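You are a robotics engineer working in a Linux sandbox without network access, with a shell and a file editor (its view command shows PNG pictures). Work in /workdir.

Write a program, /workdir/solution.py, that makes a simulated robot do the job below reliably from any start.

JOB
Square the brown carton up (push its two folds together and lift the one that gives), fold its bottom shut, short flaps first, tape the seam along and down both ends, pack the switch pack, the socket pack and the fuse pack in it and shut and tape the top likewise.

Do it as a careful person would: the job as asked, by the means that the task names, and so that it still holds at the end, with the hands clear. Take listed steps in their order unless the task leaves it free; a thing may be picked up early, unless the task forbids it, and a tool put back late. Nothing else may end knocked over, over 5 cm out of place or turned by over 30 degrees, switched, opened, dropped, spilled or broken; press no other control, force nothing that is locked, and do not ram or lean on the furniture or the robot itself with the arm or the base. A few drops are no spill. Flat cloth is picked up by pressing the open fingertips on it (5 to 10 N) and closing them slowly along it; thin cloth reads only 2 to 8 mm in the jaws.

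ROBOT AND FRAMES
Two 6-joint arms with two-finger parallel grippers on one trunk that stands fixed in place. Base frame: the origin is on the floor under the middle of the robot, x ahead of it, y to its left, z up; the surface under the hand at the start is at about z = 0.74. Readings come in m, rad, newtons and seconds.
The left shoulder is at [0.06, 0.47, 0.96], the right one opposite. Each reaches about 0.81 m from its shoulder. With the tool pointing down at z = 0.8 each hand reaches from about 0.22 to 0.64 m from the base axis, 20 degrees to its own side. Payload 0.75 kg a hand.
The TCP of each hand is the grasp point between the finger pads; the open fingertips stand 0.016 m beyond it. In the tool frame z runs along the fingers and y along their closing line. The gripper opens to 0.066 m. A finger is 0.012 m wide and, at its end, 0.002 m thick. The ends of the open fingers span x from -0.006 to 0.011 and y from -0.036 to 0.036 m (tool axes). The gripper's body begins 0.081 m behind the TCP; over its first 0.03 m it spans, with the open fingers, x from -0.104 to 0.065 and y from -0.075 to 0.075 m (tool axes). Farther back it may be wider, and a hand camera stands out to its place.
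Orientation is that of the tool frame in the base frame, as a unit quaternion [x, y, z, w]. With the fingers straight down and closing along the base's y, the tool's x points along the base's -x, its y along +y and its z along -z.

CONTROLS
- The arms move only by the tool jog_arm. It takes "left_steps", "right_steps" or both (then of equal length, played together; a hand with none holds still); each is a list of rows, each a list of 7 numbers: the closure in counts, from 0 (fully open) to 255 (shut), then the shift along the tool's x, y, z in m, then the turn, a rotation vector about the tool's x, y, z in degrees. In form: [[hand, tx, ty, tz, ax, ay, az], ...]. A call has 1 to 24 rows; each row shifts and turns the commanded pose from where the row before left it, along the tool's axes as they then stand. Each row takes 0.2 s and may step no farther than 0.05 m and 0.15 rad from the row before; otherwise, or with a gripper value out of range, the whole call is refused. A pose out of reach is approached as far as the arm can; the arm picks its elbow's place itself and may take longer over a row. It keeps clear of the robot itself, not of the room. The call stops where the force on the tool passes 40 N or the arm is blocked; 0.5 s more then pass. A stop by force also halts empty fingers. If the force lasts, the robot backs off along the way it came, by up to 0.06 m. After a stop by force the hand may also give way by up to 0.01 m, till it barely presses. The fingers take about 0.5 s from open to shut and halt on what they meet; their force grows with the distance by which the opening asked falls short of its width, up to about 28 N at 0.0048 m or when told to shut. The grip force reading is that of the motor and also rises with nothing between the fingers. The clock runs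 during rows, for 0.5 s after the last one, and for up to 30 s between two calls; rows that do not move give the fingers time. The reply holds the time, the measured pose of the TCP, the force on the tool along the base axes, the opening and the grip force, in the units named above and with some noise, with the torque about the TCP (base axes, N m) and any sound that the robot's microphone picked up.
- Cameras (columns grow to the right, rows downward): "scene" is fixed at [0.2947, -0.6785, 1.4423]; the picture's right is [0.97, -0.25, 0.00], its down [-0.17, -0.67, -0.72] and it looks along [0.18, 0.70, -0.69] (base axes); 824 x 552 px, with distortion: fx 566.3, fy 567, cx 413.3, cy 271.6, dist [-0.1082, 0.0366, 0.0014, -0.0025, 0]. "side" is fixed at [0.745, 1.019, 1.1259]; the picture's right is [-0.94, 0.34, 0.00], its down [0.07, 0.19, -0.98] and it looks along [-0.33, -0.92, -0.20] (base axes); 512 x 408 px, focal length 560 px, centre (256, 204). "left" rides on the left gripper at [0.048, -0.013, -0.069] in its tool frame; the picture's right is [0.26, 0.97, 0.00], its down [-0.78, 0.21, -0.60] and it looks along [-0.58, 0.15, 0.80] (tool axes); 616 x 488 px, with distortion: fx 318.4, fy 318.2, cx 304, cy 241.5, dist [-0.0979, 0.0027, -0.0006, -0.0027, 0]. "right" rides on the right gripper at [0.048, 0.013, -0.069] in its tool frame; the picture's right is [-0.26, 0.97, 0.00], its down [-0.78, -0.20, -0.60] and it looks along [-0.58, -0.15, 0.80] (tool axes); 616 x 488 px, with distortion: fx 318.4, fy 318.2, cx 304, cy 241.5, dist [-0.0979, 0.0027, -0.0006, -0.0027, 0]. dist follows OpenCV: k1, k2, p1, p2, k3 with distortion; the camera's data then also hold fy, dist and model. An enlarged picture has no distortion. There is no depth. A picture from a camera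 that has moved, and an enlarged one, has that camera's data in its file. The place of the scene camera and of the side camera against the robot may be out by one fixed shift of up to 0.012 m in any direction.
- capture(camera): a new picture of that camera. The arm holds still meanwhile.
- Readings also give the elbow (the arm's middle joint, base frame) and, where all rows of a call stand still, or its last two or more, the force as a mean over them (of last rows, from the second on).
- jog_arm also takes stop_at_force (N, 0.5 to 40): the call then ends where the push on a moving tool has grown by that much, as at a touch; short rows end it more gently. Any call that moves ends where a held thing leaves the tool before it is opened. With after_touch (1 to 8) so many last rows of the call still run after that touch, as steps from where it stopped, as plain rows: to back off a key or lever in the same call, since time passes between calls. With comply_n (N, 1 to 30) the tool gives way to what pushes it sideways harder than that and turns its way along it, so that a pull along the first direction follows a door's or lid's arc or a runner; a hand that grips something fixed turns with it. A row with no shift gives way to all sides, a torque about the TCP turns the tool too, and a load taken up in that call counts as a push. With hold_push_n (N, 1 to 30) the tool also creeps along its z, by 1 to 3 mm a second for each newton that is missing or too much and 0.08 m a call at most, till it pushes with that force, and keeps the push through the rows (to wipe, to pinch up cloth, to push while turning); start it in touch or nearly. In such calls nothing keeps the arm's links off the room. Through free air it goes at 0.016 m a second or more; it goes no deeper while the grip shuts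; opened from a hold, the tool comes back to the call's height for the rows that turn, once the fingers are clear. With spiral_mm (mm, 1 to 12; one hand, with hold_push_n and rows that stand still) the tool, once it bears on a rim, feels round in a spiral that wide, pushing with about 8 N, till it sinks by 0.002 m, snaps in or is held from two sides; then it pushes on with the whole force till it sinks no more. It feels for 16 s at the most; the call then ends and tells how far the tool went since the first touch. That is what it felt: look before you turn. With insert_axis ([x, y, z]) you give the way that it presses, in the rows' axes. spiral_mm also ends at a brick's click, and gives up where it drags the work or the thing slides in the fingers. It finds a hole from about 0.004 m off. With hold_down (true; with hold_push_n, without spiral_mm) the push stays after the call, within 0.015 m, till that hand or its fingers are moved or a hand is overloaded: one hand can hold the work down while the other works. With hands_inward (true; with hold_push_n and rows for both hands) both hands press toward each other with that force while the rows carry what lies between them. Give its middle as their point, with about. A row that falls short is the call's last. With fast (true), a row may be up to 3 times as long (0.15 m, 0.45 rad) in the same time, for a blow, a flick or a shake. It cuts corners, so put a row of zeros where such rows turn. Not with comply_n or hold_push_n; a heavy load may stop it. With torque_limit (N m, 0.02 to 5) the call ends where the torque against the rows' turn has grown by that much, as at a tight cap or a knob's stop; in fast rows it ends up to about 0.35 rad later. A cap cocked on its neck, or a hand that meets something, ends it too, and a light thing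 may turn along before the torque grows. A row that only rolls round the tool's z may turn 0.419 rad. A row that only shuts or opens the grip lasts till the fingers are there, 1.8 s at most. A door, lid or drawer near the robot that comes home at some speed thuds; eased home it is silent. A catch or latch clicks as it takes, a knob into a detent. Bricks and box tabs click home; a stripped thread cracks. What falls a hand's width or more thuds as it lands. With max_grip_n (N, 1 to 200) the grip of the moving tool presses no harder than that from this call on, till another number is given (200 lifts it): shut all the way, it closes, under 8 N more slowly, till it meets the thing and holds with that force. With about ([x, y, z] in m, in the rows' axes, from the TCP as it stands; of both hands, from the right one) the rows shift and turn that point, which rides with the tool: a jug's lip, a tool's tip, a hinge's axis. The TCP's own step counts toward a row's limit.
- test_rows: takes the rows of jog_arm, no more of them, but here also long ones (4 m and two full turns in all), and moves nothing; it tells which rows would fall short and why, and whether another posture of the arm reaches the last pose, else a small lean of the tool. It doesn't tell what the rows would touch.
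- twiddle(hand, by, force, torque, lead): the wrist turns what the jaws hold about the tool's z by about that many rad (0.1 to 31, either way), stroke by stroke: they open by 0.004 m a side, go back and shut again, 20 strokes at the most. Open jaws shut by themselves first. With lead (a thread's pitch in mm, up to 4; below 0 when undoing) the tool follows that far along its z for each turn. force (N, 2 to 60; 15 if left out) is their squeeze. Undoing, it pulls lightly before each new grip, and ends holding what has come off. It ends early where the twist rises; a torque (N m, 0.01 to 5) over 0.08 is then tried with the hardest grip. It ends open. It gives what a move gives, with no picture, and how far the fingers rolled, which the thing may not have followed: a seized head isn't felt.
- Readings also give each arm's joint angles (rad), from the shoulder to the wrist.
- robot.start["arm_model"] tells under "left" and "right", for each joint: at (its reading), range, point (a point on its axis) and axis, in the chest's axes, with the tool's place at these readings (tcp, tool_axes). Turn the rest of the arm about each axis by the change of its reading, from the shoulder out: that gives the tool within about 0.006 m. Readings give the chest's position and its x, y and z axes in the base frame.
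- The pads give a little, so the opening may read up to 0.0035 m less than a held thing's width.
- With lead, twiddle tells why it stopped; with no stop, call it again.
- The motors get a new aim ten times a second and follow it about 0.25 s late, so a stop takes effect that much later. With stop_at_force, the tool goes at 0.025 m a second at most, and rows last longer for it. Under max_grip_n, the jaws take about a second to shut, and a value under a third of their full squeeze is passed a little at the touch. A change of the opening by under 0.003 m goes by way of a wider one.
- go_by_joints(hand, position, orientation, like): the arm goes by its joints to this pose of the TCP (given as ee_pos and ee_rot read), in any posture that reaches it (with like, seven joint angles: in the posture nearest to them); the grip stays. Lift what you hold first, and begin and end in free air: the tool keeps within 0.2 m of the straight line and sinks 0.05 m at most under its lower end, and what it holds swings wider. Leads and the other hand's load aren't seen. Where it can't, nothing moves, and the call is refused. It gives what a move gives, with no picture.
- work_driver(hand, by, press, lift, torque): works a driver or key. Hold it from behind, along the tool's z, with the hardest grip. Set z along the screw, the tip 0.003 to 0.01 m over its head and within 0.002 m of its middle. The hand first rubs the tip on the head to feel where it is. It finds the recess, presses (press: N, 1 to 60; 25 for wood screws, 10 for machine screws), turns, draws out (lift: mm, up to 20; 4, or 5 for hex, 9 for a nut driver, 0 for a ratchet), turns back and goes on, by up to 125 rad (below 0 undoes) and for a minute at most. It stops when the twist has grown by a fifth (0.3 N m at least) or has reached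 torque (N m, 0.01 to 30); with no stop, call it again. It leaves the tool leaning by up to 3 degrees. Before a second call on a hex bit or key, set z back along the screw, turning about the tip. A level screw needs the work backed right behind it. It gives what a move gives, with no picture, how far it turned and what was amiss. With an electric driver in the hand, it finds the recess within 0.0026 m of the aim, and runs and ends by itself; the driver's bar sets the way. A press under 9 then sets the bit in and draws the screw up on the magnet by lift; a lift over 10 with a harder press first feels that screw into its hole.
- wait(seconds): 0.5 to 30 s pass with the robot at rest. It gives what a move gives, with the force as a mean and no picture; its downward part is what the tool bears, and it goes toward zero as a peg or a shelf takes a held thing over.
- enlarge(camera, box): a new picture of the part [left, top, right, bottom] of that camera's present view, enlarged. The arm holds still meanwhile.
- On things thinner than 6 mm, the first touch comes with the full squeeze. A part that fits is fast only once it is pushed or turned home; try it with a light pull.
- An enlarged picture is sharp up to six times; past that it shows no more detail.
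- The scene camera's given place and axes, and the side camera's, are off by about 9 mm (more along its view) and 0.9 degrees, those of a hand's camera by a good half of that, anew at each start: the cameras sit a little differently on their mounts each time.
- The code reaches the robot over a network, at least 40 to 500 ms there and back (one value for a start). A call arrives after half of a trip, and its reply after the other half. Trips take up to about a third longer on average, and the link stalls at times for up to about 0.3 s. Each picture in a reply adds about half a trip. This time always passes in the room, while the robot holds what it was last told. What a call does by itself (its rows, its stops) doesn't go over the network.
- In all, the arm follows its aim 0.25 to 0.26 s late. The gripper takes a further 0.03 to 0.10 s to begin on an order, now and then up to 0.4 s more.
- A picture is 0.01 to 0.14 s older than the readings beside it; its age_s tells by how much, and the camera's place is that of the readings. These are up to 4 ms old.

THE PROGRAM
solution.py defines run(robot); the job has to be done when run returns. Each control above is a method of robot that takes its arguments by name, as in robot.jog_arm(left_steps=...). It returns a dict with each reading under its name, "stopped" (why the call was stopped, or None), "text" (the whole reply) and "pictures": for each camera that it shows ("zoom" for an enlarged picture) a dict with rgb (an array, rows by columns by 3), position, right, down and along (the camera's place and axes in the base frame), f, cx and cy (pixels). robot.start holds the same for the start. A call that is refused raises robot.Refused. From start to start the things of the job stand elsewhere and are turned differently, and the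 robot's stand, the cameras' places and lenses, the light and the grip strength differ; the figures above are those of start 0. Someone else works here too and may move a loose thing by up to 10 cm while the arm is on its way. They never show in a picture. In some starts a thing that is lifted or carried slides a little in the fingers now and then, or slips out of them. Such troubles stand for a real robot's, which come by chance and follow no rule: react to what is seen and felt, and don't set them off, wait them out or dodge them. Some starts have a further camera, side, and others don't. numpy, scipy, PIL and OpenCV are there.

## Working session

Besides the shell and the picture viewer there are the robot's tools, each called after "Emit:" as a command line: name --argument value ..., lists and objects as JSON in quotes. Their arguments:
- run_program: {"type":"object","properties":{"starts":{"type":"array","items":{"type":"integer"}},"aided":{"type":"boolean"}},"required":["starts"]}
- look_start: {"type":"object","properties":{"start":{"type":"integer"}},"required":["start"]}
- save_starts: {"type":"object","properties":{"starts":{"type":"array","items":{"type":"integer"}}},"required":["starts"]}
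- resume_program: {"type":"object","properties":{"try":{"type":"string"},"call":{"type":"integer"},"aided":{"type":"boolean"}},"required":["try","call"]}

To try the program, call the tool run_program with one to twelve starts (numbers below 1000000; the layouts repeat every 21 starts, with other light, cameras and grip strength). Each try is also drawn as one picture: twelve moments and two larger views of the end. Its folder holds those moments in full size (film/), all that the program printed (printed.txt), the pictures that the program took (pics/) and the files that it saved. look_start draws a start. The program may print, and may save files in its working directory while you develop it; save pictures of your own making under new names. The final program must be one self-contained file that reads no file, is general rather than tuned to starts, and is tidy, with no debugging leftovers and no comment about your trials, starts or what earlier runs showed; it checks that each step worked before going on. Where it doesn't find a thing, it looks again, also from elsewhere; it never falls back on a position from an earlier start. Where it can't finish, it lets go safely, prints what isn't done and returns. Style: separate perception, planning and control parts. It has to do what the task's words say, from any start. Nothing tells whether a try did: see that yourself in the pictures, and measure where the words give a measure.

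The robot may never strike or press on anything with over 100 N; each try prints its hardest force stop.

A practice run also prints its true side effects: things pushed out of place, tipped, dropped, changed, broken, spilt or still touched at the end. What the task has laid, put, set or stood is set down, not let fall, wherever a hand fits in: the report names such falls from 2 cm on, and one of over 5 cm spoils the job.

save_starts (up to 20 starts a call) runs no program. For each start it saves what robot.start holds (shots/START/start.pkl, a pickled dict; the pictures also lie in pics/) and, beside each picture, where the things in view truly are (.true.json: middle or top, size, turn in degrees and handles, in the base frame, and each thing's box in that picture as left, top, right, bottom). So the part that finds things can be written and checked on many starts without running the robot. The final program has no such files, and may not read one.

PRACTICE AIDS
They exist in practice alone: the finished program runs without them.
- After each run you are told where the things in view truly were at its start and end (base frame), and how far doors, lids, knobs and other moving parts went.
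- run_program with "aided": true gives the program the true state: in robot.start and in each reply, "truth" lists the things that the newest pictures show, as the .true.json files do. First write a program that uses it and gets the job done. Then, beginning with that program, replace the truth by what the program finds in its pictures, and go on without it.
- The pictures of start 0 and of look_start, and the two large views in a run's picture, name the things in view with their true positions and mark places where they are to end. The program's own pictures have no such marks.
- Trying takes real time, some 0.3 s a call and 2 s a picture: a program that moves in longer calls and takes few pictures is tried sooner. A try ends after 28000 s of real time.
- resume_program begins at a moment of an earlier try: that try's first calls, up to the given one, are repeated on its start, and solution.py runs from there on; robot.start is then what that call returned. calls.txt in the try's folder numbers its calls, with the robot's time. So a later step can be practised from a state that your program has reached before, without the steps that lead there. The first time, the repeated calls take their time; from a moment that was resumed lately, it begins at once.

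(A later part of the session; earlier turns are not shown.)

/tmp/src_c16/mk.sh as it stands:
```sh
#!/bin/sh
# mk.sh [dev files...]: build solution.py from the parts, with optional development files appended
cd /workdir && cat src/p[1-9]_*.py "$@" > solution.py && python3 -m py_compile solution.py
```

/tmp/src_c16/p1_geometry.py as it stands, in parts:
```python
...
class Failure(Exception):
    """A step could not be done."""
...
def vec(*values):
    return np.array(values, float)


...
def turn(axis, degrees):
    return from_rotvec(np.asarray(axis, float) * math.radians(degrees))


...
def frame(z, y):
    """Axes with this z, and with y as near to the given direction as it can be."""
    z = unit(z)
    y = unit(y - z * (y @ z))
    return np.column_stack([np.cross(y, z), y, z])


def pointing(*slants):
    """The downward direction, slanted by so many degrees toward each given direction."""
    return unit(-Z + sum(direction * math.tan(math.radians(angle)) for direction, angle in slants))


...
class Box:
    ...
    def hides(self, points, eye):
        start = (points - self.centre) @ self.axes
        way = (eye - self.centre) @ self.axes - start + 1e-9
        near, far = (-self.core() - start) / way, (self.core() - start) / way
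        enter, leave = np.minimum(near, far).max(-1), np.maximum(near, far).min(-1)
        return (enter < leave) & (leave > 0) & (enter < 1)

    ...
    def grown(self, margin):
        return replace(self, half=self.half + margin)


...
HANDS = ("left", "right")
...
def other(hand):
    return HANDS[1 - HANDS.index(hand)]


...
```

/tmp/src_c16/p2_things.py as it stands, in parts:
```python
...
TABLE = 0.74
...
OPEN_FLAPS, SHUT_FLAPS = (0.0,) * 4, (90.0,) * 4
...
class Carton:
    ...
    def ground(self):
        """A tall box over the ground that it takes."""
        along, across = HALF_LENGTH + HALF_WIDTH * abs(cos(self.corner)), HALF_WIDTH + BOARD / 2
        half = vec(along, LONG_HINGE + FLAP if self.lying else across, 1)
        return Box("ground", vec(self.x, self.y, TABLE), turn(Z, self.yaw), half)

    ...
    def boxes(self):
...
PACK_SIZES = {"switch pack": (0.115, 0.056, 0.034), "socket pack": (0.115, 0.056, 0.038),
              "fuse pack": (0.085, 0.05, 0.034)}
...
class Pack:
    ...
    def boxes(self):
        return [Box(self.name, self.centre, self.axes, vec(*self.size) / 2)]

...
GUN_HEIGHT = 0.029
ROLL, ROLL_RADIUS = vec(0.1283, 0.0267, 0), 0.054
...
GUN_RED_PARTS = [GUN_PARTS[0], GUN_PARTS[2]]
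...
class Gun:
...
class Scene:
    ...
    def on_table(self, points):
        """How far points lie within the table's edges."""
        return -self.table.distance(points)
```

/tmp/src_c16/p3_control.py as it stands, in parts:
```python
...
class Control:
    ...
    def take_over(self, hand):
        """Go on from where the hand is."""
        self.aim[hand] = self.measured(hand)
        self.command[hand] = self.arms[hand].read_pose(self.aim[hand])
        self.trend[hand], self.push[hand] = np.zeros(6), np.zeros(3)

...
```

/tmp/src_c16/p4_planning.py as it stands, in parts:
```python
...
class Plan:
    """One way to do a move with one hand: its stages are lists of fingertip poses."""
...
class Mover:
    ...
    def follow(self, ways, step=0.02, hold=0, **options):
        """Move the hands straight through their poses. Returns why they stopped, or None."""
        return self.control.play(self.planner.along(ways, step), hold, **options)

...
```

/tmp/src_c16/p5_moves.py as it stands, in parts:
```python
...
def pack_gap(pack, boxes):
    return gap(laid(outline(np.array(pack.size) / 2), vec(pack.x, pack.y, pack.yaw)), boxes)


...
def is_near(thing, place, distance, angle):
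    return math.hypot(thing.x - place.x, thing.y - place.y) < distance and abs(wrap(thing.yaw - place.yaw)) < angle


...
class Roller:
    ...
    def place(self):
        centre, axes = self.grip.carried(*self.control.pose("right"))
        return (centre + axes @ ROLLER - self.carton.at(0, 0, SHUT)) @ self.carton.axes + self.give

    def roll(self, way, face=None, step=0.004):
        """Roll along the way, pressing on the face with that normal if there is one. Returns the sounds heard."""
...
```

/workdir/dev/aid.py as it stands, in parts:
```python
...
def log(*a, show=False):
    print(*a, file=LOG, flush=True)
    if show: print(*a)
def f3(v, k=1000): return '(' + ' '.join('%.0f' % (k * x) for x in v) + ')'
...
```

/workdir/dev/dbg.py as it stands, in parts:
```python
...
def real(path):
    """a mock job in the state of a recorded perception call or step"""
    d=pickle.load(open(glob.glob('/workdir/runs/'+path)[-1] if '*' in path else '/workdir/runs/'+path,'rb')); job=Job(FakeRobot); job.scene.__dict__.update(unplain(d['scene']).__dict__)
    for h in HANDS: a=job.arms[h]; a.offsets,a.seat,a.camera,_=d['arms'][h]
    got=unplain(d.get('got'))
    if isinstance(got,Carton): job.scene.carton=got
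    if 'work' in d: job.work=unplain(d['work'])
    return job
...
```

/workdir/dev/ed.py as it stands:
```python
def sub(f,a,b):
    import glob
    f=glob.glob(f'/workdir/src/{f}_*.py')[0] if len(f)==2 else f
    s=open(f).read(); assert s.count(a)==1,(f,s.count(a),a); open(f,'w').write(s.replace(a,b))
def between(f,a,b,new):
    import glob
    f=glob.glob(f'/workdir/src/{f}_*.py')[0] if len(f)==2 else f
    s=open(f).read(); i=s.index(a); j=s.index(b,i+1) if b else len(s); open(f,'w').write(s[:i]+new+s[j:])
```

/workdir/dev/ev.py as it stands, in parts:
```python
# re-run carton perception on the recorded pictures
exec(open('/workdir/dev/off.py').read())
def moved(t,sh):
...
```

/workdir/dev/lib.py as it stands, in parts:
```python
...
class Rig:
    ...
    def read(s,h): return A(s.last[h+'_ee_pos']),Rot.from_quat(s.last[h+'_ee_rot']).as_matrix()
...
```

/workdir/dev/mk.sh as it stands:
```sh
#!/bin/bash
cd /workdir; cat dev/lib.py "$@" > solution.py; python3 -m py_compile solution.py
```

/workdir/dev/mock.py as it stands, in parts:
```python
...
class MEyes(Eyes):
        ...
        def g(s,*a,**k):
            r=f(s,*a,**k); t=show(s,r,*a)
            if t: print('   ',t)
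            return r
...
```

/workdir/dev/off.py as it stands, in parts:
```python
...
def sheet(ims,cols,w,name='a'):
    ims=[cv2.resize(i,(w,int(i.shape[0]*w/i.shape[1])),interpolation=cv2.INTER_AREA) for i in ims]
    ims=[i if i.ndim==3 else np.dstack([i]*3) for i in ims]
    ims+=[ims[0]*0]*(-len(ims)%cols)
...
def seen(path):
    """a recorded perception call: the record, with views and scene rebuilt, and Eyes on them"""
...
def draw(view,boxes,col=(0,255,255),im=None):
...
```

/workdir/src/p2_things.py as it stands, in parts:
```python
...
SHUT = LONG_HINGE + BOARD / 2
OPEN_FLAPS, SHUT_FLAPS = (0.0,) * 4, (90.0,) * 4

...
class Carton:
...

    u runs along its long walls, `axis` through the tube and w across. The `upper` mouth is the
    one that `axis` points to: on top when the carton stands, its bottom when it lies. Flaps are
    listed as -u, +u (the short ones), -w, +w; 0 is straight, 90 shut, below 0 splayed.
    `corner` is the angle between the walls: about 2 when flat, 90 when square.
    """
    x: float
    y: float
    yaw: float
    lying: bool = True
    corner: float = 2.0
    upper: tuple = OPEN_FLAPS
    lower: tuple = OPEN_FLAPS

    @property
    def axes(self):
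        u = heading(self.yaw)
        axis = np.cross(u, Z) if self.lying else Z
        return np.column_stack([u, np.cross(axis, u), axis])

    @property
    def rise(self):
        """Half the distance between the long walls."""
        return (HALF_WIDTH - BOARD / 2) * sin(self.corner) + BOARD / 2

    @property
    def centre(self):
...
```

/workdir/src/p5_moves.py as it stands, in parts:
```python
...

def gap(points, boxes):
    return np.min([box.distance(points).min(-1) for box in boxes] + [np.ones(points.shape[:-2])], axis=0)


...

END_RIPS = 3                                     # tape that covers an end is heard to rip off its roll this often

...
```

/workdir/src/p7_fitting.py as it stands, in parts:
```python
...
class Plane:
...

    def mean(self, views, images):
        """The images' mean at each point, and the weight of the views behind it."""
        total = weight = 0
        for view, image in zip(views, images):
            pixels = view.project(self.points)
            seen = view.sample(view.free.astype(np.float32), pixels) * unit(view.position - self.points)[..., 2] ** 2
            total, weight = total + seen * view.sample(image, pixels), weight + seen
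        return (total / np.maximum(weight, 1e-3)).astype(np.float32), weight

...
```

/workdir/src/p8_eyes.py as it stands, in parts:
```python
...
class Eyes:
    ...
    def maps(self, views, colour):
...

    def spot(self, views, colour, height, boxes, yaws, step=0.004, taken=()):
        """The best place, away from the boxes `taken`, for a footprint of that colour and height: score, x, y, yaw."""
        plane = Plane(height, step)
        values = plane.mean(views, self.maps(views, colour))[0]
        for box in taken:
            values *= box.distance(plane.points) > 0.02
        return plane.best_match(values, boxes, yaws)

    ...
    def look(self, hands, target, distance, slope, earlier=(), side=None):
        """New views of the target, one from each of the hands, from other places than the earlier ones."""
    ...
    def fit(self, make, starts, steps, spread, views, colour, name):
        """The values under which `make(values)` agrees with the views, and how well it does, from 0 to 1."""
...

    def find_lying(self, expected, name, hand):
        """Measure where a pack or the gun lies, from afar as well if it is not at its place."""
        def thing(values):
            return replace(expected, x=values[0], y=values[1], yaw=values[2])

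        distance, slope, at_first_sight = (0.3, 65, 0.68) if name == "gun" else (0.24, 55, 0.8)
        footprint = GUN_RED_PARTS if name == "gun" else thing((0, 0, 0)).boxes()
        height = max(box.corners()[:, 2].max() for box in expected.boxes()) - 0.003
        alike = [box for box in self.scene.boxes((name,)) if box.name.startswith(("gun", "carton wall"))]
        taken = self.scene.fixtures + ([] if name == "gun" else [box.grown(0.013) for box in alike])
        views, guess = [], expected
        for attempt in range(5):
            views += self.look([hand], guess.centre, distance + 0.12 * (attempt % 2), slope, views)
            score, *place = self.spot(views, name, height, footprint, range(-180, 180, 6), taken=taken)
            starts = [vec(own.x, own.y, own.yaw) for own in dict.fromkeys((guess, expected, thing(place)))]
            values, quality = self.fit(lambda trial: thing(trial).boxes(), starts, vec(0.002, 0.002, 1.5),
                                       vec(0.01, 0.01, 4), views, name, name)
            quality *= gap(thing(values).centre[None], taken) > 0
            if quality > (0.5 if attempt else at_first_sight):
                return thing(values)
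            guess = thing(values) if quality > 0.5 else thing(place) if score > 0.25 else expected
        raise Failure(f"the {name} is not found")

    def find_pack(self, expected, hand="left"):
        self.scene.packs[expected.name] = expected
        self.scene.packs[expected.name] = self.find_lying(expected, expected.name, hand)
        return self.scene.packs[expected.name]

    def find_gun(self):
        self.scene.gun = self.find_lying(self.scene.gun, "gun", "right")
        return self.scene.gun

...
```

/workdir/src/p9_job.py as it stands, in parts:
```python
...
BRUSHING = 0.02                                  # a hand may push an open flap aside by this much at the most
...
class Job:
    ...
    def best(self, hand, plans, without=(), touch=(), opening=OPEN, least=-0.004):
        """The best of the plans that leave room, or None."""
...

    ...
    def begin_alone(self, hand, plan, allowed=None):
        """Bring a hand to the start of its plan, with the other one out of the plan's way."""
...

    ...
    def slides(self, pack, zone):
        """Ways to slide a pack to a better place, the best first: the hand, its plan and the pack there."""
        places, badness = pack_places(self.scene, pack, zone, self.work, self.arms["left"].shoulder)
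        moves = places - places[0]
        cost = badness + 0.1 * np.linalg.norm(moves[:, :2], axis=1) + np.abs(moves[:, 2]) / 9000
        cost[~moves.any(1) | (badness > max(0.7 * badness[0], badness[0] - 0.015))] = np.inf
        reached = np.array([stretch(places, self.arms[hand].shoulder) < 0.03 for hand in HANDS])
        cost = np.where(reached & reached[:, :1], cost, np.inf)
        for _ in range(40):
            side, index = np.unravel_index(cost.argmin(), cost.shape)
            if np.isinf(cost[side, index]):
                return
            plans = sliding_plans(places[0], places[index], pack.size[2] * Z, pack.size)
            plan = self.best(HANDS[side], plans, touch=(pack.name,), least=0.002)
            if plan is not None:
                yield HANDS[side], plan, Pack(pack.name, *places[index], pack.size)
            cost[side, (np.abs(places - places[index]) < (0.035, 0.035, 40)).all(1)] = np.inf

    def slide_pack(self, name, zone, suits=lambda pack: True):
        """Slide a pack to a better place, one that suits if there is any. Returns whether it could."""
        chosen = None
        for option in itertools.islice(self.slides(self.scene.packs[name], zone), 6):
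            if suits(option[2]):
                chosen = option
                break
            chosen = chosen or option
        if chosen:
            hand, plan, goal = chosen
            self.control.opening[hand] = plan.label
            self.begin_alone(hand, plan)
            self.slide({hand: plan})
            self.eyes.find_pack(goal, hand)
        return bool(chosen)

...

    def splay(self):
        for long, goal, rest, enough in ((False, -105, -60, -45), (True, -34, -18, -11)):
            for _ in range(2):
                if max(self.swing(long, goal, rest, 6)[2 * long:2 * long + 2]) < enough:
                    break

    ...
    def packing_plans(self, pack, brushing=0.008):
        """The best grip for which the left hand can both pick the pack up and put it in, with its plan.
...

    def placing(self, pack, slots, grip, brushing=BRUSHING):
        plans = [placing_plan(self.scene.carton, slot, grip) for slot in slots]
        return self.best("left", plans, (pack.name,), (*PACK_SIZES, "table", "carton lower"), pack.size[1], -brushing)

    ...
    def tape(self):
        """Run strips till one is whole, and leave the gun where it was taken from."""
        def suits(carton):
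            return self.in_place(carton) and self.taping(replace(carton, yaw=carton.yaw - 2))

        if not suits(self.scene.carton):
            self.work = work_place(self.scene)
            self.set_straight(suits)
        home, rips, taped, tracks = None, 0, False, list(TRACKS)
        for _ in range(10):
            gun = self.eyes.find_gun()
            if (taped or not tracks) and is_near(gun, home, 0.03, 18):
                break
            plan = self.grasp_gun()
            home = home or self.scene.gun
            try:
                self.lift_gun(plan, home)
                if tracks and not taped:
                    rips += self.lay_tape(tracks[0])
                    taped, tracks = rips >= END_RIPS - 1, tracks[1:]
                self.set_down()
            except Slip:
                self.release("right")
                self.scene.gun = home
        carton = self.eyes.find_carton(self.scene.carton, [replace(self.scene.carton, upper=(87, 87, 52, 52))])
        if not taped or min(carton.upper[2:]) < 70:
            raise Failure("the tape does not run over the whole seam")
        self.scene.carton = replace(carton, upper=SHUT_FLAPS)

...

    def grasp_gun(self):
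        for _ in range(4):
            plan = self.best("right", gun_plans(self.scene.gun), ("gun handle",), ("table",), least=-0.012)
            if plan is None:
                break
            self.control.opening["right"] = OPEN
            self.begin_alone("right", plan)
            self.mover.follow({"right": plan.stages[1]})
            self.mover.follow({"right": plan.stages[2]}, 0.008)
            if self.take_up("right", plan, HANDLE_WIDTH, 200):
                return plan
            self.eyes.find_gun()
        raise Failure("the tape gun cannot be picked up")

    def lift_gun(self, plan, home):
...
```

View /workdir/v/a.png

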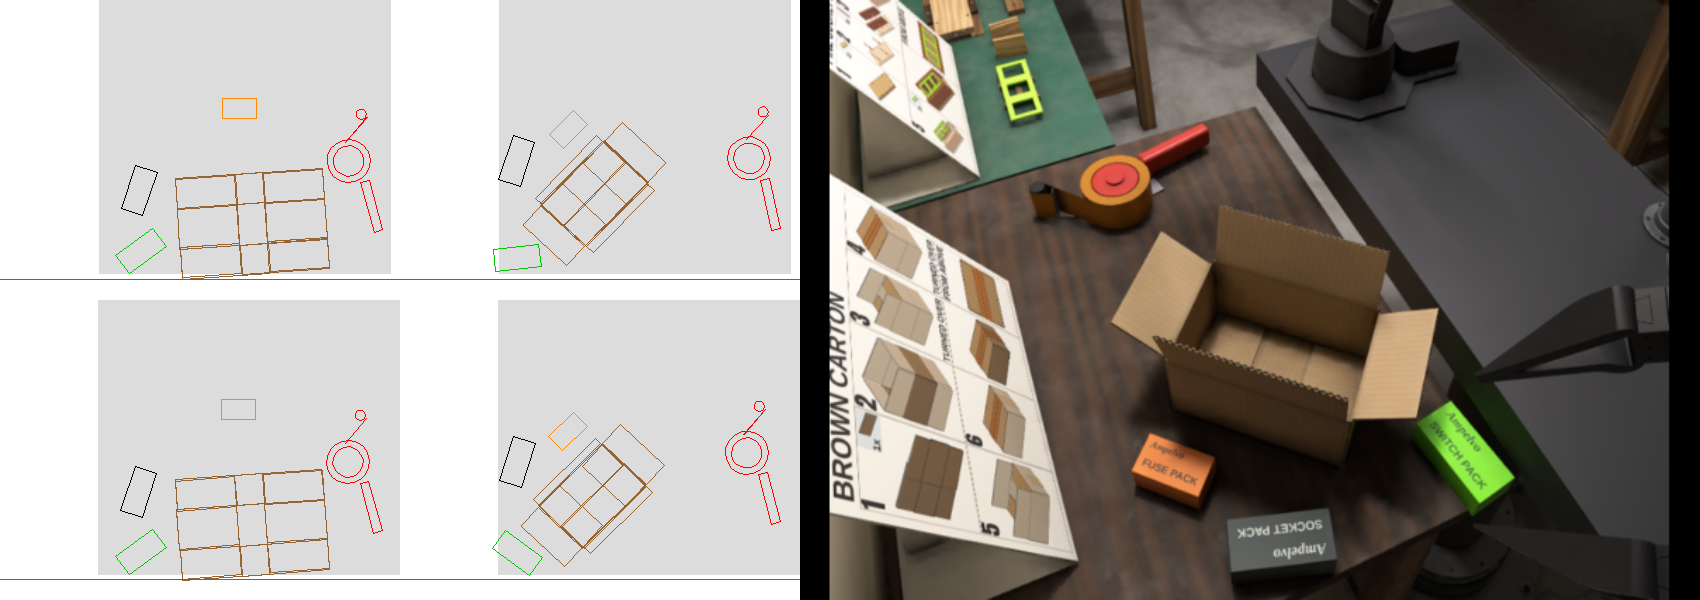

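```bash
cd /workdir; export OMP_NUM_THREADS=1; cat > /tmp/e1.py <<'EOF'
exec(open('/workdir/dev/ed.py').read())
sub('p2','OPEN_FLAPS, SHUT_FLAPS = (0.0,) * 4, (90.0,) * 4','OPEN_FLAPS, SHUT_FLAPS, SPLAYED_FLAPS = (0.0,) * 4, (90.0,) * 4, (-60.0, -60.0, -17.0, -17.0)')
sub('p9','''        cost[~moves.any(1) | (badness > max(0.7 * badness[0], badness[0] - 0.015))] = np.inf
''','''        useless = badness > max(0.7 * badness[0], badness[0] - 0.015) if zone else alike(places, places[0])
        cost[useless | ~moves.any(1)] = np.inf
''')
sub('p9','''            cost[side, (np.abs(places - places[index]) < (0.035, 0.035, 40)).all(1)] = np.inf''','''            cost[side, alike(places, places[index])] = np.inf''')
sub('p5','''def gap(points, boxes):''','''def alike(places, place):
    return (np.abs(places - place) < (0.035, 0.035, 40)).all(1)


def gap(points, boxes):''')
sub('p9','''    def splay(self):
''','''    def splay(self):
        for name, pack in self.scene.packs.items():
            if pack_gap(pack, [self.scene.carton.ground()]) < 0.1 and not self.packable(pack, BRUSHING):
                self.slide_pack(name, [], self.packable)
''')
sub('p9','''    def placing(self, pack,''','''    def packable(self, pack, brushing=0.008):
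        """Whether the pack can be put in from where it lies, once the flaps are splayed."""
        carton = self.scene.carton
        self.scene.carton = replace(carton, upper=SPLAYED_FLAPS)
        found = self.packing_plans(pack, brushing)
        self.scene.carton = carton
        return found is not None

    def placing(self, pack,''')
sub('p9','itertools.islice(self.slides(self.scene.packs[name], zone), 6)','itertools.islice(self.slides(self.scene.packs[name], zone), 10)')
EOF
python3 /tmp/e1.py; cat > /tmp/d58c.py <<'EOF'
exec(open('/workdir/dev/dbg.py').read())
for k in (6,7):
    job=real(f'082_start58/state{k}.pkl'); p=job.scene.packs['switch pack']; t=time.time()
    print(k,job.packable(p,BRUSHING),[(h,f3((g.x,g.y)),round(g.yaw),job.packable(g)) for h,_,g in itertools.islice(job.slides(p,[]),10)],round(time.time()-t))
EOF
cat > /tmp/d58d.py <<'EOF'
exec(open('/workdir/dev/dbg.py').read())
for f in sorted(glob.glob('/workdir/runs/08[12]*/state6.pkl')+glob.glob('/workdir/runs/078*/state6.pkl')):
    job=real(f[14:]); o=''
    for n,p in job.scene.packs.items():
        if pack_gap(p,[job.scene.carton.ground()])<.1 and not job.packable(p,BRUSHING):
            o+=' %s %s %.0f -> %s'%(n,f3((p.x,p.y)),p.yaw,next(((i,f3((g.x,g.y)),round(g.yaw)) for i,(h,_,g) in enumerate(itertools.islice(job.slides(p,[]),10)) if job.packable(g)),None))
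    if o: print(f[14:25],o,flush=True)
EOF
time (python3 /tmp/d58c.py & python3 /tmp/d58d.py; wait)
```

```text
078_start16  fuse pack (541 0) 134 -> None
081_start20  socket pack (497 91) 6 -> (0, '(512 106)', -39)
081_start41  socket pack (497 91) 6 -> (0, '(497 121)', -39)
6 False [('left', '(300 126)', 52, True), ('left', '(285 126)', 97, True), ('left', '(255 126)', 52, True), ('left', '(315 126)', 187, True), ('left', '(300 126)', 142, True), ('left', '(255 126)', 142, False), ('left', '(270 126)', 187, False), ('left', '(270 81)', 97, True), ('left', '(255 81)', 52, False), ('left', '(345 126)', 52, True)] 8
7 False [('left', '(255 126)', 52, True)] 6
082_start58  switch pack (225 126) 97 -> (0, '(300 126)', 52) fuse pack (546 -1) 135 -> None
082_start62  socket pack (496 90) 6 -> (0, '(511 105)', -39)
real	0m33.029s
user	0m46.851s
sys	0m0.443s
```

```bash
cd /workdir; export OMP_NUM_THREADS=1; cat > /tmp/e1.py <<'EOF'
exec(open('/workdir/dev/ed.py').read())
between('p9','    def packable(self','    def placing(self','''    def packable(self, pack, brushing=0.008):
        """Whether the pack can be put in from where it lies, once the flaps are splayed and its turn has come."""
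        scene, carton, packs, order = self.scene, self.scene.carton, self.scene.packs, list(PACK_SIZES)
        scene.carton = replace(carton, upper=SPLAYED_FLAPS)
        scene.packs = {name: packs[name] for name in order[order.index(pack.name):]}
        found = self.packing_plans(pack, brushing)
        scene.carton, scene.packs = carton, packs
        return found is not None

''')
EOF
python3 /tmp/e1.py; python3 /tmp/d58d.py; grep -h -B1 "left the tool" runs/0[6-8]*/log.txt | grep -v "tuck\|^--" | cut -c1-130 | head -50; grep -c thud runs/0[78]*/log.txt | grep -v ":0"
```

```text
078_start16  fuse pack (541 0) 134 -> None
081_start20  socket pack (497 91) 6 -> (0, '(512 106)', -39)
081_start41  socket pack (497 91) 6 -> (0, '(497 121)', -39)
082_start58  switch pack (225 126) 97 -> (0, '(300 126)', 52) fuse pack (546 -1) 135 -> None
082_start62  socket pack (496 90) 6 -> (0, '(511 105)', -39)
487 t1214 jog_ take_gun:2375<tape R10(416 -488 838) F(-0 2 2) w0 | (368 -89 792) y-47 h90 u0 c92 (89 89 52 53)
487 ['take_gun:2375', 'tape'] STOP stopped in row 8 (right hand): the held thing left the tool; the commanded pose is now the meas
500 t1241 jog_ take_gun:2375<tape R10(415 -482 879) F(1 2 3) w0 | (368 -89 792) y-47 h90 u0 c92 (89 89 52 53)
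500 ['take_gun:2375', 'tape'] STOP stopped in row 10 (right hand): the held thing left the tool; the commanded pose is now the mea
538 t1343 jog_ begin_alone:2024<lay_back R5(412 -478 908) F(1 1 -2) w0 | (368 -87 792) y-47 h90 u0 c92 (90 90 90 90)
538 ['begin_alone:2024', 'lay_back'] STOP stopped in row 3 (right hand): the held thing left the tool; the commanded pose is now t
334 t796 jog_ put_in:2406<pack L7(521 128 824) F(-1 1 0) w0 | (379 -78 792) y-47 h90 u-0 c92 (-61 -59 -15 -15)
334 ['put_in:2406', 'pack'] STOP stopped in row 7 (left hand): the held thing left the tool; the commanded pose is now the measure
468 t1190 jog_ begin_alone:2113<lay_tape R24(526 -331 896) F(-0 1 2) w0 | (387 -64 792) y-44 h90 u-0 c92 (89 89 51 52)
468 ['begin_alone:2113', 'lay_tape'] STOP stopped in row 8 (right hand): the held thing left the tool; the commanded pose is now t
356 t791 jog_ put_in:2464<pack L12(547 161 810) F(-14 10 0) w0 | (383 -69 792) y-44 h90 u-0 c91 (-60 -60 -16 -15)
356 ['put_in:2464', 'pack'] STOP stopped in row 9 (left hand): the held thing left the tool; the commanded pose is now the measure
313 t710 jog_ put_in:2485<pack L12(329 238 811) F(-7 4 2) w0
313 ['put_in:2485', 'pack'] STOP stopped in row 8 (left hand): the held thing left the tool; the commanded pose is now the measure
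194 t428 jog_ lay_back:2497<tape R2(486 -367 837) F(2 1 -6) w0
194 ['lay_back:2497', 'tape'] STOP stopped in row 2 (right hand): the held thing left the tool; the commanded pose is now the meas
runs/071_start16/log.txt:2
runs/073_start3/log.txt:1
runs/074_start22/log.txt:2
runs/082_start54/log.txt:1
```

```bash
cd /workdir; grep -n "def packable" -A9 src/p9_job.py; grep -n "def splay" -A9 src/p9_job.py; ls runs | tail -3; ls /tmp/d58*.py
```

```text
378:    def packable(self, pack, brushing=0.008):
379-        """Whether the pack can be put in from where it lies, once the flaps are splayed and its turn has come."""
380-        scene, carton, packs, order = self.scene, self.scene.carton, self.scene.packs, list(PACK_SIZES)
381-        scene.carton = replace(carton, upper=SPLAYED_FLAPS)
382-        scene.packs = {name: packs[name] for name in order[order.index(pack.name):]}
383-        found = self.packing_plans(pack, brushing)
384-        scene.carton, scene.packs = carton, packs
385-        return found is not None
386-
387-    def placing(self, pack, slots, grip, brushing=BRUSHING):
322:    def splay(self):
323-        for name, pack in self.scene.packs.items():
324-            if pack_gap(pack, [self.scene.carton.ground()]) < 0.1 and not self.packable(pack, BRUSHING):
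325-                self.slide_pack(name, [], self.packable)
326-        for long, goal, rest, enough in ((False, -105, -60, -45), (True, -34, -18, -11)):
327-            for _ in range(2):
328-                if max(self.swing(long, goal, rest, 6)[2 * long:2 * long + 2]) < enough:
329-                    break
330-
331-    def fold_top(self):
082_start62
082_start63
082_start64
/tmp/d58.py
/tmp/d58b.py
/tmp/d58c.py
/tmp/d58d.py
```

```bash
cd /workdir; export OMP_NUM_THREADS=1; sed -n '/^== 9/,/^== 10/p' runs/078_start16/log.txt | grep "see\|slide" | cut -c1-110; cat > /tmp/d58e.py <<'EOF'
exec(open('/workdir/dev/dbg.py').read())
for r in ('082_start58/state6.pkl','082_start58/state7.pkl','078_start16/state9.pkl'):
    job=real(r); S=job.scene; p=S.packs['fuse pack']; t=time.time()
    print(r,f3((p.x,p.y)),job.packable(p,BRUSHING),bool(job.packing_plans(p,BRUSHING)),bool(job.packing_plans(p)),[(h,f3((g.x,g.y)),round(g.yaw),job.packable(g)) for h,_,g in itertools.islice(job.slides(p,[]),10)],round(time.time()-t))
EOF
python3 /tmp/d58e.py
```

```text
338 see lying n1 q[0.86] 0s err (0 1) 0.1 
339 t814 jog_ begin_alone:2113<slide_pack L12(543 0 841) F(-12 9 1) w32 | (384 -60 792) y-43 h90 u-0 c92 (-60 
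340 t816 jog_ slide:2121<slide_pack L4(542 1 784) F(-2 2 4) w32 | (384 -60 792) y-43 h90 u-0 c92 (-60 -60 -16 
341 t818 jog_ slide:2122<slide_pack L4(542 1 777) F(-4 3 14) w32 | (384 -60 792) y-43 h90 u-0 c92 (-60 -60 -16
342 t821 jog_ slide:2123<slide_pack L15(526 102 777) F(9 -8 6) w32 | (384 -60 792) y-43 h90 u-0 c92 (-60 -60 -
343 t822 jog_ slide:2125<slide_pack L1(525 103 777) F(4 -4 -0) w32 | (384 -60 792) y-43 h90 u-0 c92 (-60 -60 -
344 t825 jog_ slide:2126<slide_pack L8(528 105 836) F(0 -0 -5) w32 | (384 -60 792) y-43 h90 u-0 c92 (-60 -60 -
348 see lying n2 q[0.46, 0.61] 1s err (2 -1) -0.2 
350 see lying n1 q[0.96] 0s err (1 -1) -0.3 
360 see held n2 q[0.44] 0s (5 -1 -3)(1 -4 3) err(2 -0 -0) err(-2 2 -3)
362 see carton n2 q[0.75] 1s err (-2 1) -0.3 c0 (-0 -1 1 -1) 
371 see lying n2 q[0.0, 0.58] 1s err (-1 1) -0.3 
082_start58/state6.pkl (546 -1) False True False [('left', '(591 134)', 120, False), ('left', '(591 134)', 165, False), ('left', '(576 89)', 135, False), ('left', '(561 44)', 135, False), ('left', '(591 89)', 180, False), ('left', '(471 44)', 135, False), ('left', '(591 134)', 210, False), ('left', '(636 134)', 135, False), ('left', '(621 89)', 135, False), ('left', '(636 134)', 180, False)] 4
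082_start58/state7.pkl (546 -1) False False False [('left', '(591 134)', 120, False), ('left', '(591 134)', 165, False), ('left', '(576 89)', 135, False), ('left', '(561 44)', 135, False), ('left', '(591 89)', 180, False), ('left', '(471 44)', 135, False), ('left', '(591 134)', 210, False), ('left', '(636 134)', 135, False), ('left', '(621 89)', 135, False), ('left', '(636 134)', 180, False)] 4
078_start16/state9.pkl (541 0) False False False [('left', '(526 105)', 134, True), ('left', '(481 120)', 134, True), ('left', '(526 120)', 179, True), ('left', '(511 120)', 89, True), ('left', '(496 135)', 224, True), ('left', '(481 135)', 179, True), ('left', '(571 135)', 134, True), ('left', '(466 135)', 89, True), ('left', '(436 135)', 134, True), ('left', '(571 135)', 179, True)] 6
```

```bash
cd /workdir; export OMP_NUM_THREADS=1; grep -n "^def pointing" -A8 src/p*.py; grep -n "^def frame" -A7 src/p1*.py; cat dev/go.sh; cat > /tmp/e1.py <<'EOF'
exec(open('/workdir/dev/ed.py').read())
sub('p9','''    def slide_pack(self, name, zone, suits=lambda pack: True):
        """Slide a pack to a better place, one that suits if there is any. Returns whether it could."""''','''    def slide_pack(self, name, zone, suits=lambda pack: True, or_best=True):
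        """Slide a pack to a place that suits or, if there is none, to the best other. Returns whether it could."""''')
sub('p9','            chosen = chosen or option\n','            chosen = chosen or or_best and option\n')
sub('p9','self.slide_pack(name, [], self.packable)','self.slide_pack(name, [], self.packable, or_best=False)')
sub('p2','''    yaw: float

    @property
    def centre(self):
        return vec(self.x, self.y, TABLE + GUN_HEIGHT)

    @property
    def axes(self):
        return turn(Z, self.yaw)
''','''    yaw: float
    on_edge: bool = False                        # after a fall it may stand on its roll's rim and its handle's end

    @property
    def centre(self):
        return vec(self.x, self.y, TABLE + (0.032 if self.on_edge else GUN_HEIGHT))

    @property
    def axes(self):
        return turn(Z, self.yaw) @ (turn(Y, -21.4) @ turn(X, -90) if self.on_edge else np.eye(3))
''')
between('p8','    def find_lying(self','    def find_pack(self','''    def match_lying(self, expected, guess, name, views):
        """How well the views show a thing that rests as the expected one does, and its likeliest place."""
        def thing(values):
            return replace(expected, x=values[0], y=values[1], yaw=values[2])

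        if name == "gun":
            footprint, height = thing((0, 0, 0)).boxes() if expected.on_edge else GUN_RED_PARTS, TABLE + 0.052
            taken = self.scene.fixtures
        else:
            footprint, height = thing((0, 0, 0)).boxes(), expected.foot + expected.size[2] - 0.003
            taken = self.scene.fixtures + [box.grown(0.013) for box in self.scene.boxes()
                                           if box.name.startswith(("gun", "carton wall"))]
        score, *place = self.spot(views, name, height, footprint, range(-180, 180, 6), taken=taken)
        starts = [vec(own.x, own.y, own.yaw) for own in dict.fromkeys((guess, expected, thing(place)))]
        values, quality = self.fit(lambda trial: thing(trial).boxes(), starts, vec(0.002, 0.002, 1.5),
                                   vec(0.01, 0.01, 4), views, name, name)
        quality *= gap(thing(values).centre[None], taken) > 0
        return quality, thing(values) if quality > 0.5 else thing(place) if score > 0.25 else expected

    def find_lying(self, expected, name, hand):
        """Measure where a pack or the gun lies, from afar as well if it is not at its place."""
        distance, slope, at_first_sight = (0.3, 65, 0.68) if name == "gun" else (0.24, 55, 0.8)
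        views, guess = [], expected
        for attempt in range(5):
            views += self.look([hand], guess.centre, distance + 0.12 * (attempt % 2), slope, views)
            rests = [expected, replace(expected, on_edge=True)] if name == "gun" and attempt else [expected]
            quality, guess = max((self.match_lying(rest, guess, name, views) for rest in rests), key=lambda own: own[0])
            if quality > (0.5 if attempt else at_first_sight):
                return guess
        raise Failure(f"the {name} is not found")

''')
sub('p8','self.find_lying(self.scene.gun, "gun", "right")','self.find_lying(replace(self.scene.gun, on_edge=False), "gun", "right")')
sub('p5','''END_RIPS = 3 ''','''def tipped(gun):
    """Where the gun that stands on edge comes to lie when it is pushed over."""
    x, y, _ = gun.centre - 0.022 * gun.axes[:, 2]
    return Gun(x, y, gun.yaw - 14)


def tipping_plans(gun):
    """The shut fingers push the top of the roll. Stages: above, beside, pushing, away."""
    top, side = gun.centre + gun.axes @ ROLL + 0.042 * Z, gun.axes[:, 2]
    places = (top + 0.055 * side + 0.07 * Z, top + 0.045 * side, top - 0.03 * side, top + 0.08 * Z)
    return [Plan([[(place, frame(pointing((-side, lean)), gun.axes[:, 0]) @ turn(Z, roll))] for place in places],
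                 abs(lean - 20) / 50) for lean in (0, 10, 20, 30) for roll in range(0, 360, 45)]


END_RIPS = 3 ''')
sub('p9','''    def grasp_gun(self):
        for _ in range(4):
''','''    def tip_gun(self):
        """Lay the gun, which has fallen on edge, on its side again."""
        goal = tipped(self.scene.gun)
        plan = self.best("right", tipping_plans(self.scene.gun), ("gun",), opening=0)
        if plan is None or self.scene.on_table(goal.centre + goal.axes @ ROLL) < 0.015:
            raise Failure("the fallen tape gun cannot be laid flat")
        self.control.opening["right"] = 0
        self.begin_alone("right", plan)
        self.mover.follow({"right": plan.stages[1]}, 0.012)
        self.mover.follow({"right": plan.stages[2]}, 0.003)
        self.mover.follow({"right": plan.stages[3]})
        self.scene.gun = goal
        self.eyes.find_gun()

    def grasp_gun(self):
        for _ in range(5):
            if self.scene.gun.on_edge:
                self.tip_gun()
                continue
''')
sub('p9','''            if (taped or not tracks) and is_near(gun, home, 0.03, 18):''','''            if (taped or not tracks) and is_near(gun, home, 0.03, 18) and not gun.on_edge:''')
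EOF
python3 /tmp/e1.py; cat > /tmp/g54.py <<'EOF'
exec(open('/workdir/dev/off.py').read())
d=seen(glob.glob('/workdir/runs/082_start54/see209*')[0]); e=d['eyes']; ex=d['args'][0]; V=d['views']
for vs in (V[:1],V[:2],V[:3],V[1:2]):
    for r in (ex,replace(ex,on_edge=True)):
        q,g=e.match_lying(r,ex,'gun',vs); print(len(vs),r.on_edge,round(q,2),f3((g.x,g.y)),round(g.yaw))
q,g=e.match_lying(r,ex,'gun',V[:2])
sheet([x for v,m in zip(V[:2],e.maps(V,'gun')) for x in (draw(v,g.boxes()),(255*m).astype(np.uint8))],4,400)
EOF
python3 /tmp/g54.py
```

```text
src/p1_geometry.py:93:def pointing(*slants):
src/p1_geometry.py-94-    """The downward direction, slanted by so many degrees toward each given direction."""
src/p1_geometry.py-95-    return unit(-Z + sum(direction * math.tan(math.radians(angle)) for direction, angle in slants))
src/p1_geometry.py-96-
src/p1_geometry.py-97-
src/p1_geometry.py-98-def interpolate(poses, step=0.02, angle=0.1):
src/p1_geometry.py-99-    """Positions and rotations along straight moves through the poses, the first one included."""
src/p1_geometry.py-100-    points, rotations = [poses[0][0][None]], [poses[0][1][None]]
src/p1_geometry.py-101-    for (p0, r0), (p1, r1) in zip(poses, poses[1:]):
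86:def frame(z, y):
87-    """Axes with this z, and with y as near to the given direction as it can be."""
88-    z = unit(z)
89-    y = unit(y - z * (y @ z))
90-    return np.column_stack([np.cross(y, z), y, z])
91-
92-
93-def pointing(*slants):
#!/bin/sh
# go.sh [run K] [NAME=value ...]: build with the shim, optionally resuming at step K of a run
cd /workdir; python3 - "$@" <<'P'
import sys,base64,zlib,pickle,glob
a=[x for x in sys.argv[1:] if '=' not in x]; o=''
if a:
    d=glob.glob(f'runs/{a[0]}*')[0]; b=open(f'{d}/state{a[1]}.pkl','rb').read(); o+='RESUME=%r\n'%base64.b64encode(zlib.compress(b)); print('resume',d,'call',pickle.loads(b)['n'])
o+=''.join(x+'\n' for x in sys.argv[1:] if '=' in x)
open('/tmp/opts.py','w').write(o)
P
src/mk.sh dev/aid.py $X /tmp/opts.py
1 False 0.27 (636 -92) -126
1 True 0.47 (512 -300) 54
2 False 0.32 (456 -408) 48
2 True 0.49 (320 304) -36
3 False 0.34 (456 -412) 48
3 True 0.77 (470 -387) 58
1 False 0.38 (464 -360) 42
1 True 0.32 (636 -292) -156
```

View /workdir/v/a.png

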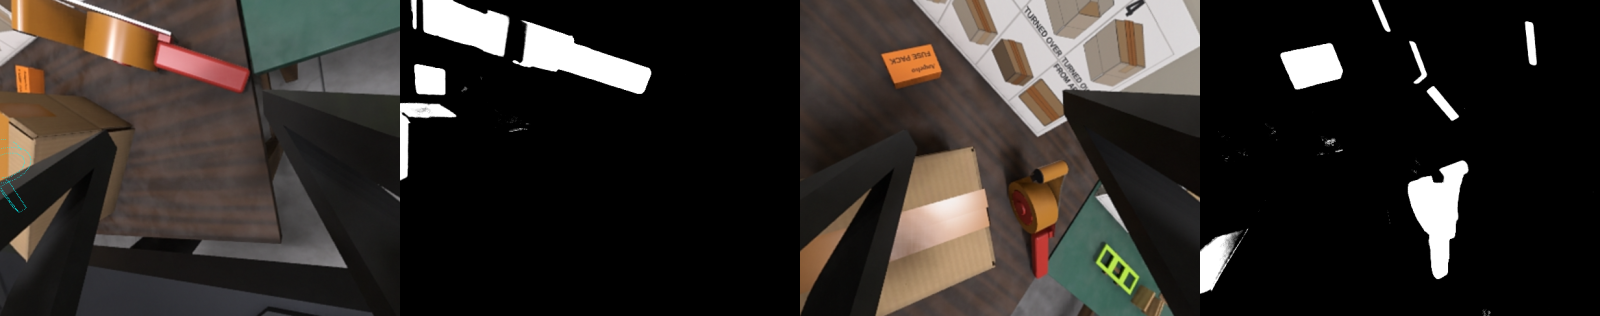

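```bash
cd /workdir; export OMP_NUM_THREADS=1; grep -n "def hides" -A9 src/p1*.py | head -24; cat > /tmp/e1.py <<'EOF'
exec(open('/workdir/dev/ed.py').read())
sub('p7','''    def mean(self, views, images):
        """The images' mean at each point, and the weight of the views behind it."""''','''    def mean(self, views, images, screens=()):
        """The images' mean at each point that the boxes `screens` leave in sight, and the weight behind it."""''')
sub('p7','''            total, weight = total + seen''','''            for box in screens:
                seen *= ~box.hides(self.points, view.position)
            total, weight = total + seen''')
sub('p8','''        values = plane.mean(views, self.maps(views, colour))[0]
''','''        values = plane.mean(views, self.maps(views, colour), screens)[0]
''')
sub('p8','step=0.004, taken=()):','step=0.004, taken=(), screens=()):')
between('p8','''        if name == "gun":
            footprint''','''        values, quality = self.fit(lambda trial: thing(trial)''','''        colour, taken = name, self.scene.fixtures
        if name != "gun":
            footprint, height = thing((0, 0, 0)).boxes(), expected.foot + expected.size[2] - 0.003
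            taken = taken + [box.grown(0.013) for box in self.scene.boxes()
                             if box.name.startswith(("gun", "carton wall"))]
        elif expected.on_edge:
            colour, footprint, height = "red", GUN_RED_PARTS[:1], TABLE + 0.04
        else:
            footprint, height = GUN_RED_PARTS, TABLE + 0.052
        score, *place = self.spot(views, colour, height, footprint, range(-180, 180, 6), taken=taken,
                                  screens=self.scene.carton.boxes())
        starts = [vec(own.x, own.y, own.yaw) for own in dict.fromkeys((guess, expected, thing(place)))]
        starts += [vec(*place) + 180 * Z] if colour == "red" else []
''')
EOF
python3 /tmp/e1.py; python3 /tmp/g54.py
```

```text
137:    def hides(self, points, eye):
138-        start = (points - self.centre) @ self.axes
139-        way = (eye - self.centre) @ self.axes - start + 1e-9
140-        near, far = (-self.core() - start) / way, (self.core() - start) / way
141-        enter, leave = np.minimum(near, far).max(-1), np.maximum(near, far).min(-1)
142-        return (enter < leave) & (leave > 0) & (enter < 1)
143-
144-    def distance(self, points):
145-        """Signed distance of points from the surface."""
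146-        over = np.abs((points - self.centre) @ self.axes) - self.half
1 False 0.27 (636 -92) -126
1 True 0.84 (469 -388) 58
2 False 0.32 (440 32) 0
2 True 0.85 (471 -386) 58
3 False 0.31 (440 32) 0
3 True 0.77 (470 -387) 58
1 False 0.38 (464 -360) 42
1 True 0.73 (470 -385) 58
```

```bash
cd /workdir; export OMP_NUM_THREADS=1; cat > /tmp/e1.py <<'EOF'
exec(open('/workdir/dev/ed.py').read())
between('p8','''        colour, taken = name, self.scene.fixtures''','''        score, *place = self.spot(views, colour''','''        if name != "gun":
            colour, footprint, height = name, thing((0, 0, 0)).boxes(), expected.foot + expected.size[2] - 0.003
        elif expected.on_edge:
            colour, footprint, height = "red", GUN_RED_PARTS[:1], TABLE + 0.04
        else:
            colour, footprint, height = name, GUN_RED_PARTS, TABLE + 0.052
        orange = ("fuse pack" if name == "gun" else "gun", "carton wall")
        taken = self.scene.fixtures + [box.grown(0.013) for box in self.scene.boxes() if box.name.startswith(orange)]
''')
EOF
python3 /tmp/e1.py; python3 /tmp/g54.py | tr '\n' ';'; cat > dev/x20.py <<'EOF'
def EXPERIMENT(job, spy):
    for h in HANDS: job.control.take_over(h)
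    job.scene.carton = replace(job.scene.carton, upper=SHUT_FLAPS); home = job.scene.gun
    for _ in range(3):
        gun = job.eyes.find_gun(); log('gun', gun, show=True)
        if is_near(gun, home, .03, 18): break
        plan = job.grasp_gun(); log('grasped at', job.scene.gun, show=True); job.lift_gun(plan, home); job.set_down()
EOF
X=dev/x20.py dev/go.sh 082_start54 4 LAST=4 TRUST=True; (python3 dev/ly.py 0 079 078 > /tmp/o0 & python3 dev/ly.py 1 079 078 > /tmp/o1; wait) > /dev/null 2>&1 &
```

```text
1 False 0.27 (636 -92) -126;1 True 0.84 (469 -388) 58;2 False 0.32 (456 -408) 48;2 True 0.85 (471 -386) 58;3 False 0.34 (456 -412) 48;3 True 0.77 (470 -387) 58;1 False 0.38 (464 -360) 42;1 True 0.73 (470 -385) 58;resume runs/082_start54 call 132
```

Emit:
resume_program --try "082_start54" --call 195

```text
start 54: the program ran to its end; ended at 495 s after 30 calls; force stops 0; side effects: none; picture: runs/083_start54/film.png
truly, at the start (base frame, m): brown carton middle [0.345, 0.039, 0.742], turned -90.0 degrees; switch pack middle [0.257, 0.225, 0.757], turned 121.0 degrees; brown carton inside top [0.3, 0.039, 0.818], turned -90.0 degrees; socket pack middle [0.49, 0.264, 0.759], turned -150.0 degrees; fuse pack middle [0.582, 0.066, 0.757], turned 155.0 degrees; brown carton back wall middle [0.344, -0.111, 0.751], turned to 178.0 degrees (shut 90.0, open 0.0); brown carton back top flap middle [0.433, -0.111, 0.751], turned to 0.0 degrees (shut 90.0, open 0.0); brown carton right wall middle [0.344, -0.146, 0.744], turned to 2.0 degrees (shut 90.0, open 0.0); brown carton back bottom flap middle [0.255, -0.111, 0.751], turned to 0.0 degrees (shut 90.0, open 0.0); brown carton right top flap middle [0.429, -0.146, 0.744], turned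 to -0.0 degrees (shut 90.0, open 0.0); brown carton right bottom flap middle [0.259, -0.146, 0.744], turned to -0.0 degrees (shut 90.0, open 0.0); brown carton left wall middle [0.345, 0.074, 0.748], turned to 2.0 degrees (shut 90.0, open 0.0); brown carton front top flap middle [0.433, 0.039, 0.742], turned to 0.0 degrees (shut 90.0, open 0.0); brown carton front bottom flap middle [0.256, 0.039, 0.742], turned to 0.0 degrees (shut 90.0, open 0.0); brown carton left top flap middle [0.43, 0.074, 0.748], turned to 0.0 degrees (shut 90.0, open 0.0); brown carton left bottom flap middle [0.26, 0.074, 0.748], turned to 0.0 degrees (shut 90.0, open 0.0)
truly, at the end (base frame, m): brown carton middle [0.333, -0.143, 0.866], turned -36.0 degrees; switch pack middle [0.257, 0.225, 0.757], turned 121.0 degrees; brown carton inside top [0.378, -0.081, 0.911], turned -36.0 degrees; socket pack middle [0.49, 0.264, 0.759], turned -150.0 degrees; fuse pack middle [0.582, 0.066, 0.757], turned 155.0 degrees; red tape gun middle [0.51, -0.344, 0.769], turned 6.0 degrees; brown carton right wall middle [0.47, -0.147, 0.866], turned to 88.8 degrees (shut 90.0, open 0.0); brown carton right bottom flap middle [0.439, -0.124, 0.913], turned to 90.0 degrees (shut 90.0, open 0.0); brown carton front bottom flap middle [0.355, -0.112, 0.917], turned to 90.3 degrees (shut 90.0, open 0.0); brown carton front top flap middle [0.333, -0.142, 0.778], turned to 1.1 degrees (shut 90.0, open 0.0); lime face plate middle [0.58, -0.655, 0.754], turned -90.0 degrees; brown carton right top flap middle [0.47, -0.147, 0.782], turned to 0.0 degrees (shut 90.0, open 0.0); plate rest middle [0.58, -0.655, 0.746], turned -90.0 degrees; brown carton back bottom flap middle [0.403, -0.051, 0.917], turned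 to 90.3 degrees (shut 90.0, open 0.0); brown carton left bottom flap middle [0.319, -0.038, 0.913], turned to 90.4 degrees (shut 90.0, open 0.0)
truly, parts that move: brown carton back wall turns from 90 (shut) to 0 (open) degrees: 178 at the start, 45 to 178 on the way, 91.2 at the end; brown carton back top flap turns from 90 (shut) to 0 (open) degrees: 0 at the start, -2.7 to 3.5 on the way, 0.7 at the end; brown carton right wall turns from 90 (shut) to 0 (open) degrees: 2 at the start, 2 to 135 on the way, 88.8 at the end; brown carton back bottom flap turns from 90 (shut) to 0 (open) degrees: 0 at the start, -1.5 to 90.3 on the way, 90.3 at the end; brown carton right top flap turns from 90 (shut) to 0 (open) degrees: -0 at the start, -0 to -0 on the way, 0 at the end; brown carton right bottom flap turns from 90 (shut) to 0 (open) degrees: -0 at the start, -0 to 149.9 on the way, 90 at the end; brown carton left wall turns from 90 (shut) to 0 (open) degrees: 2 at the start, 2 to 135 on the way, 88.8 at the end; brown carton front top flap turns from 90 (shut) to 0 (open) degrees: 0 at the start, -0.4 to 8.4 on the way, 1.1 at the end
== 4 tape the bottom @133 0s 
gun Gun(x=np.float64(0.47050660430615254), y=np.float64(-0.3854532311227006), yaw=np.float64(57.68679817844874), on_edge=True)
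grasped at Gun(x=np.float64(0.5546793639928148), y=np.float64(-0.45225620112801806), yaw=np.float64(38.92054689630069), on_edge=False)
gun Gun(x=np.float64(0.42014662558618676), y=np.float64(-0.3746596115222251), yaw=np.float64(7.057148727325056), on_edge=False)
end @162
```

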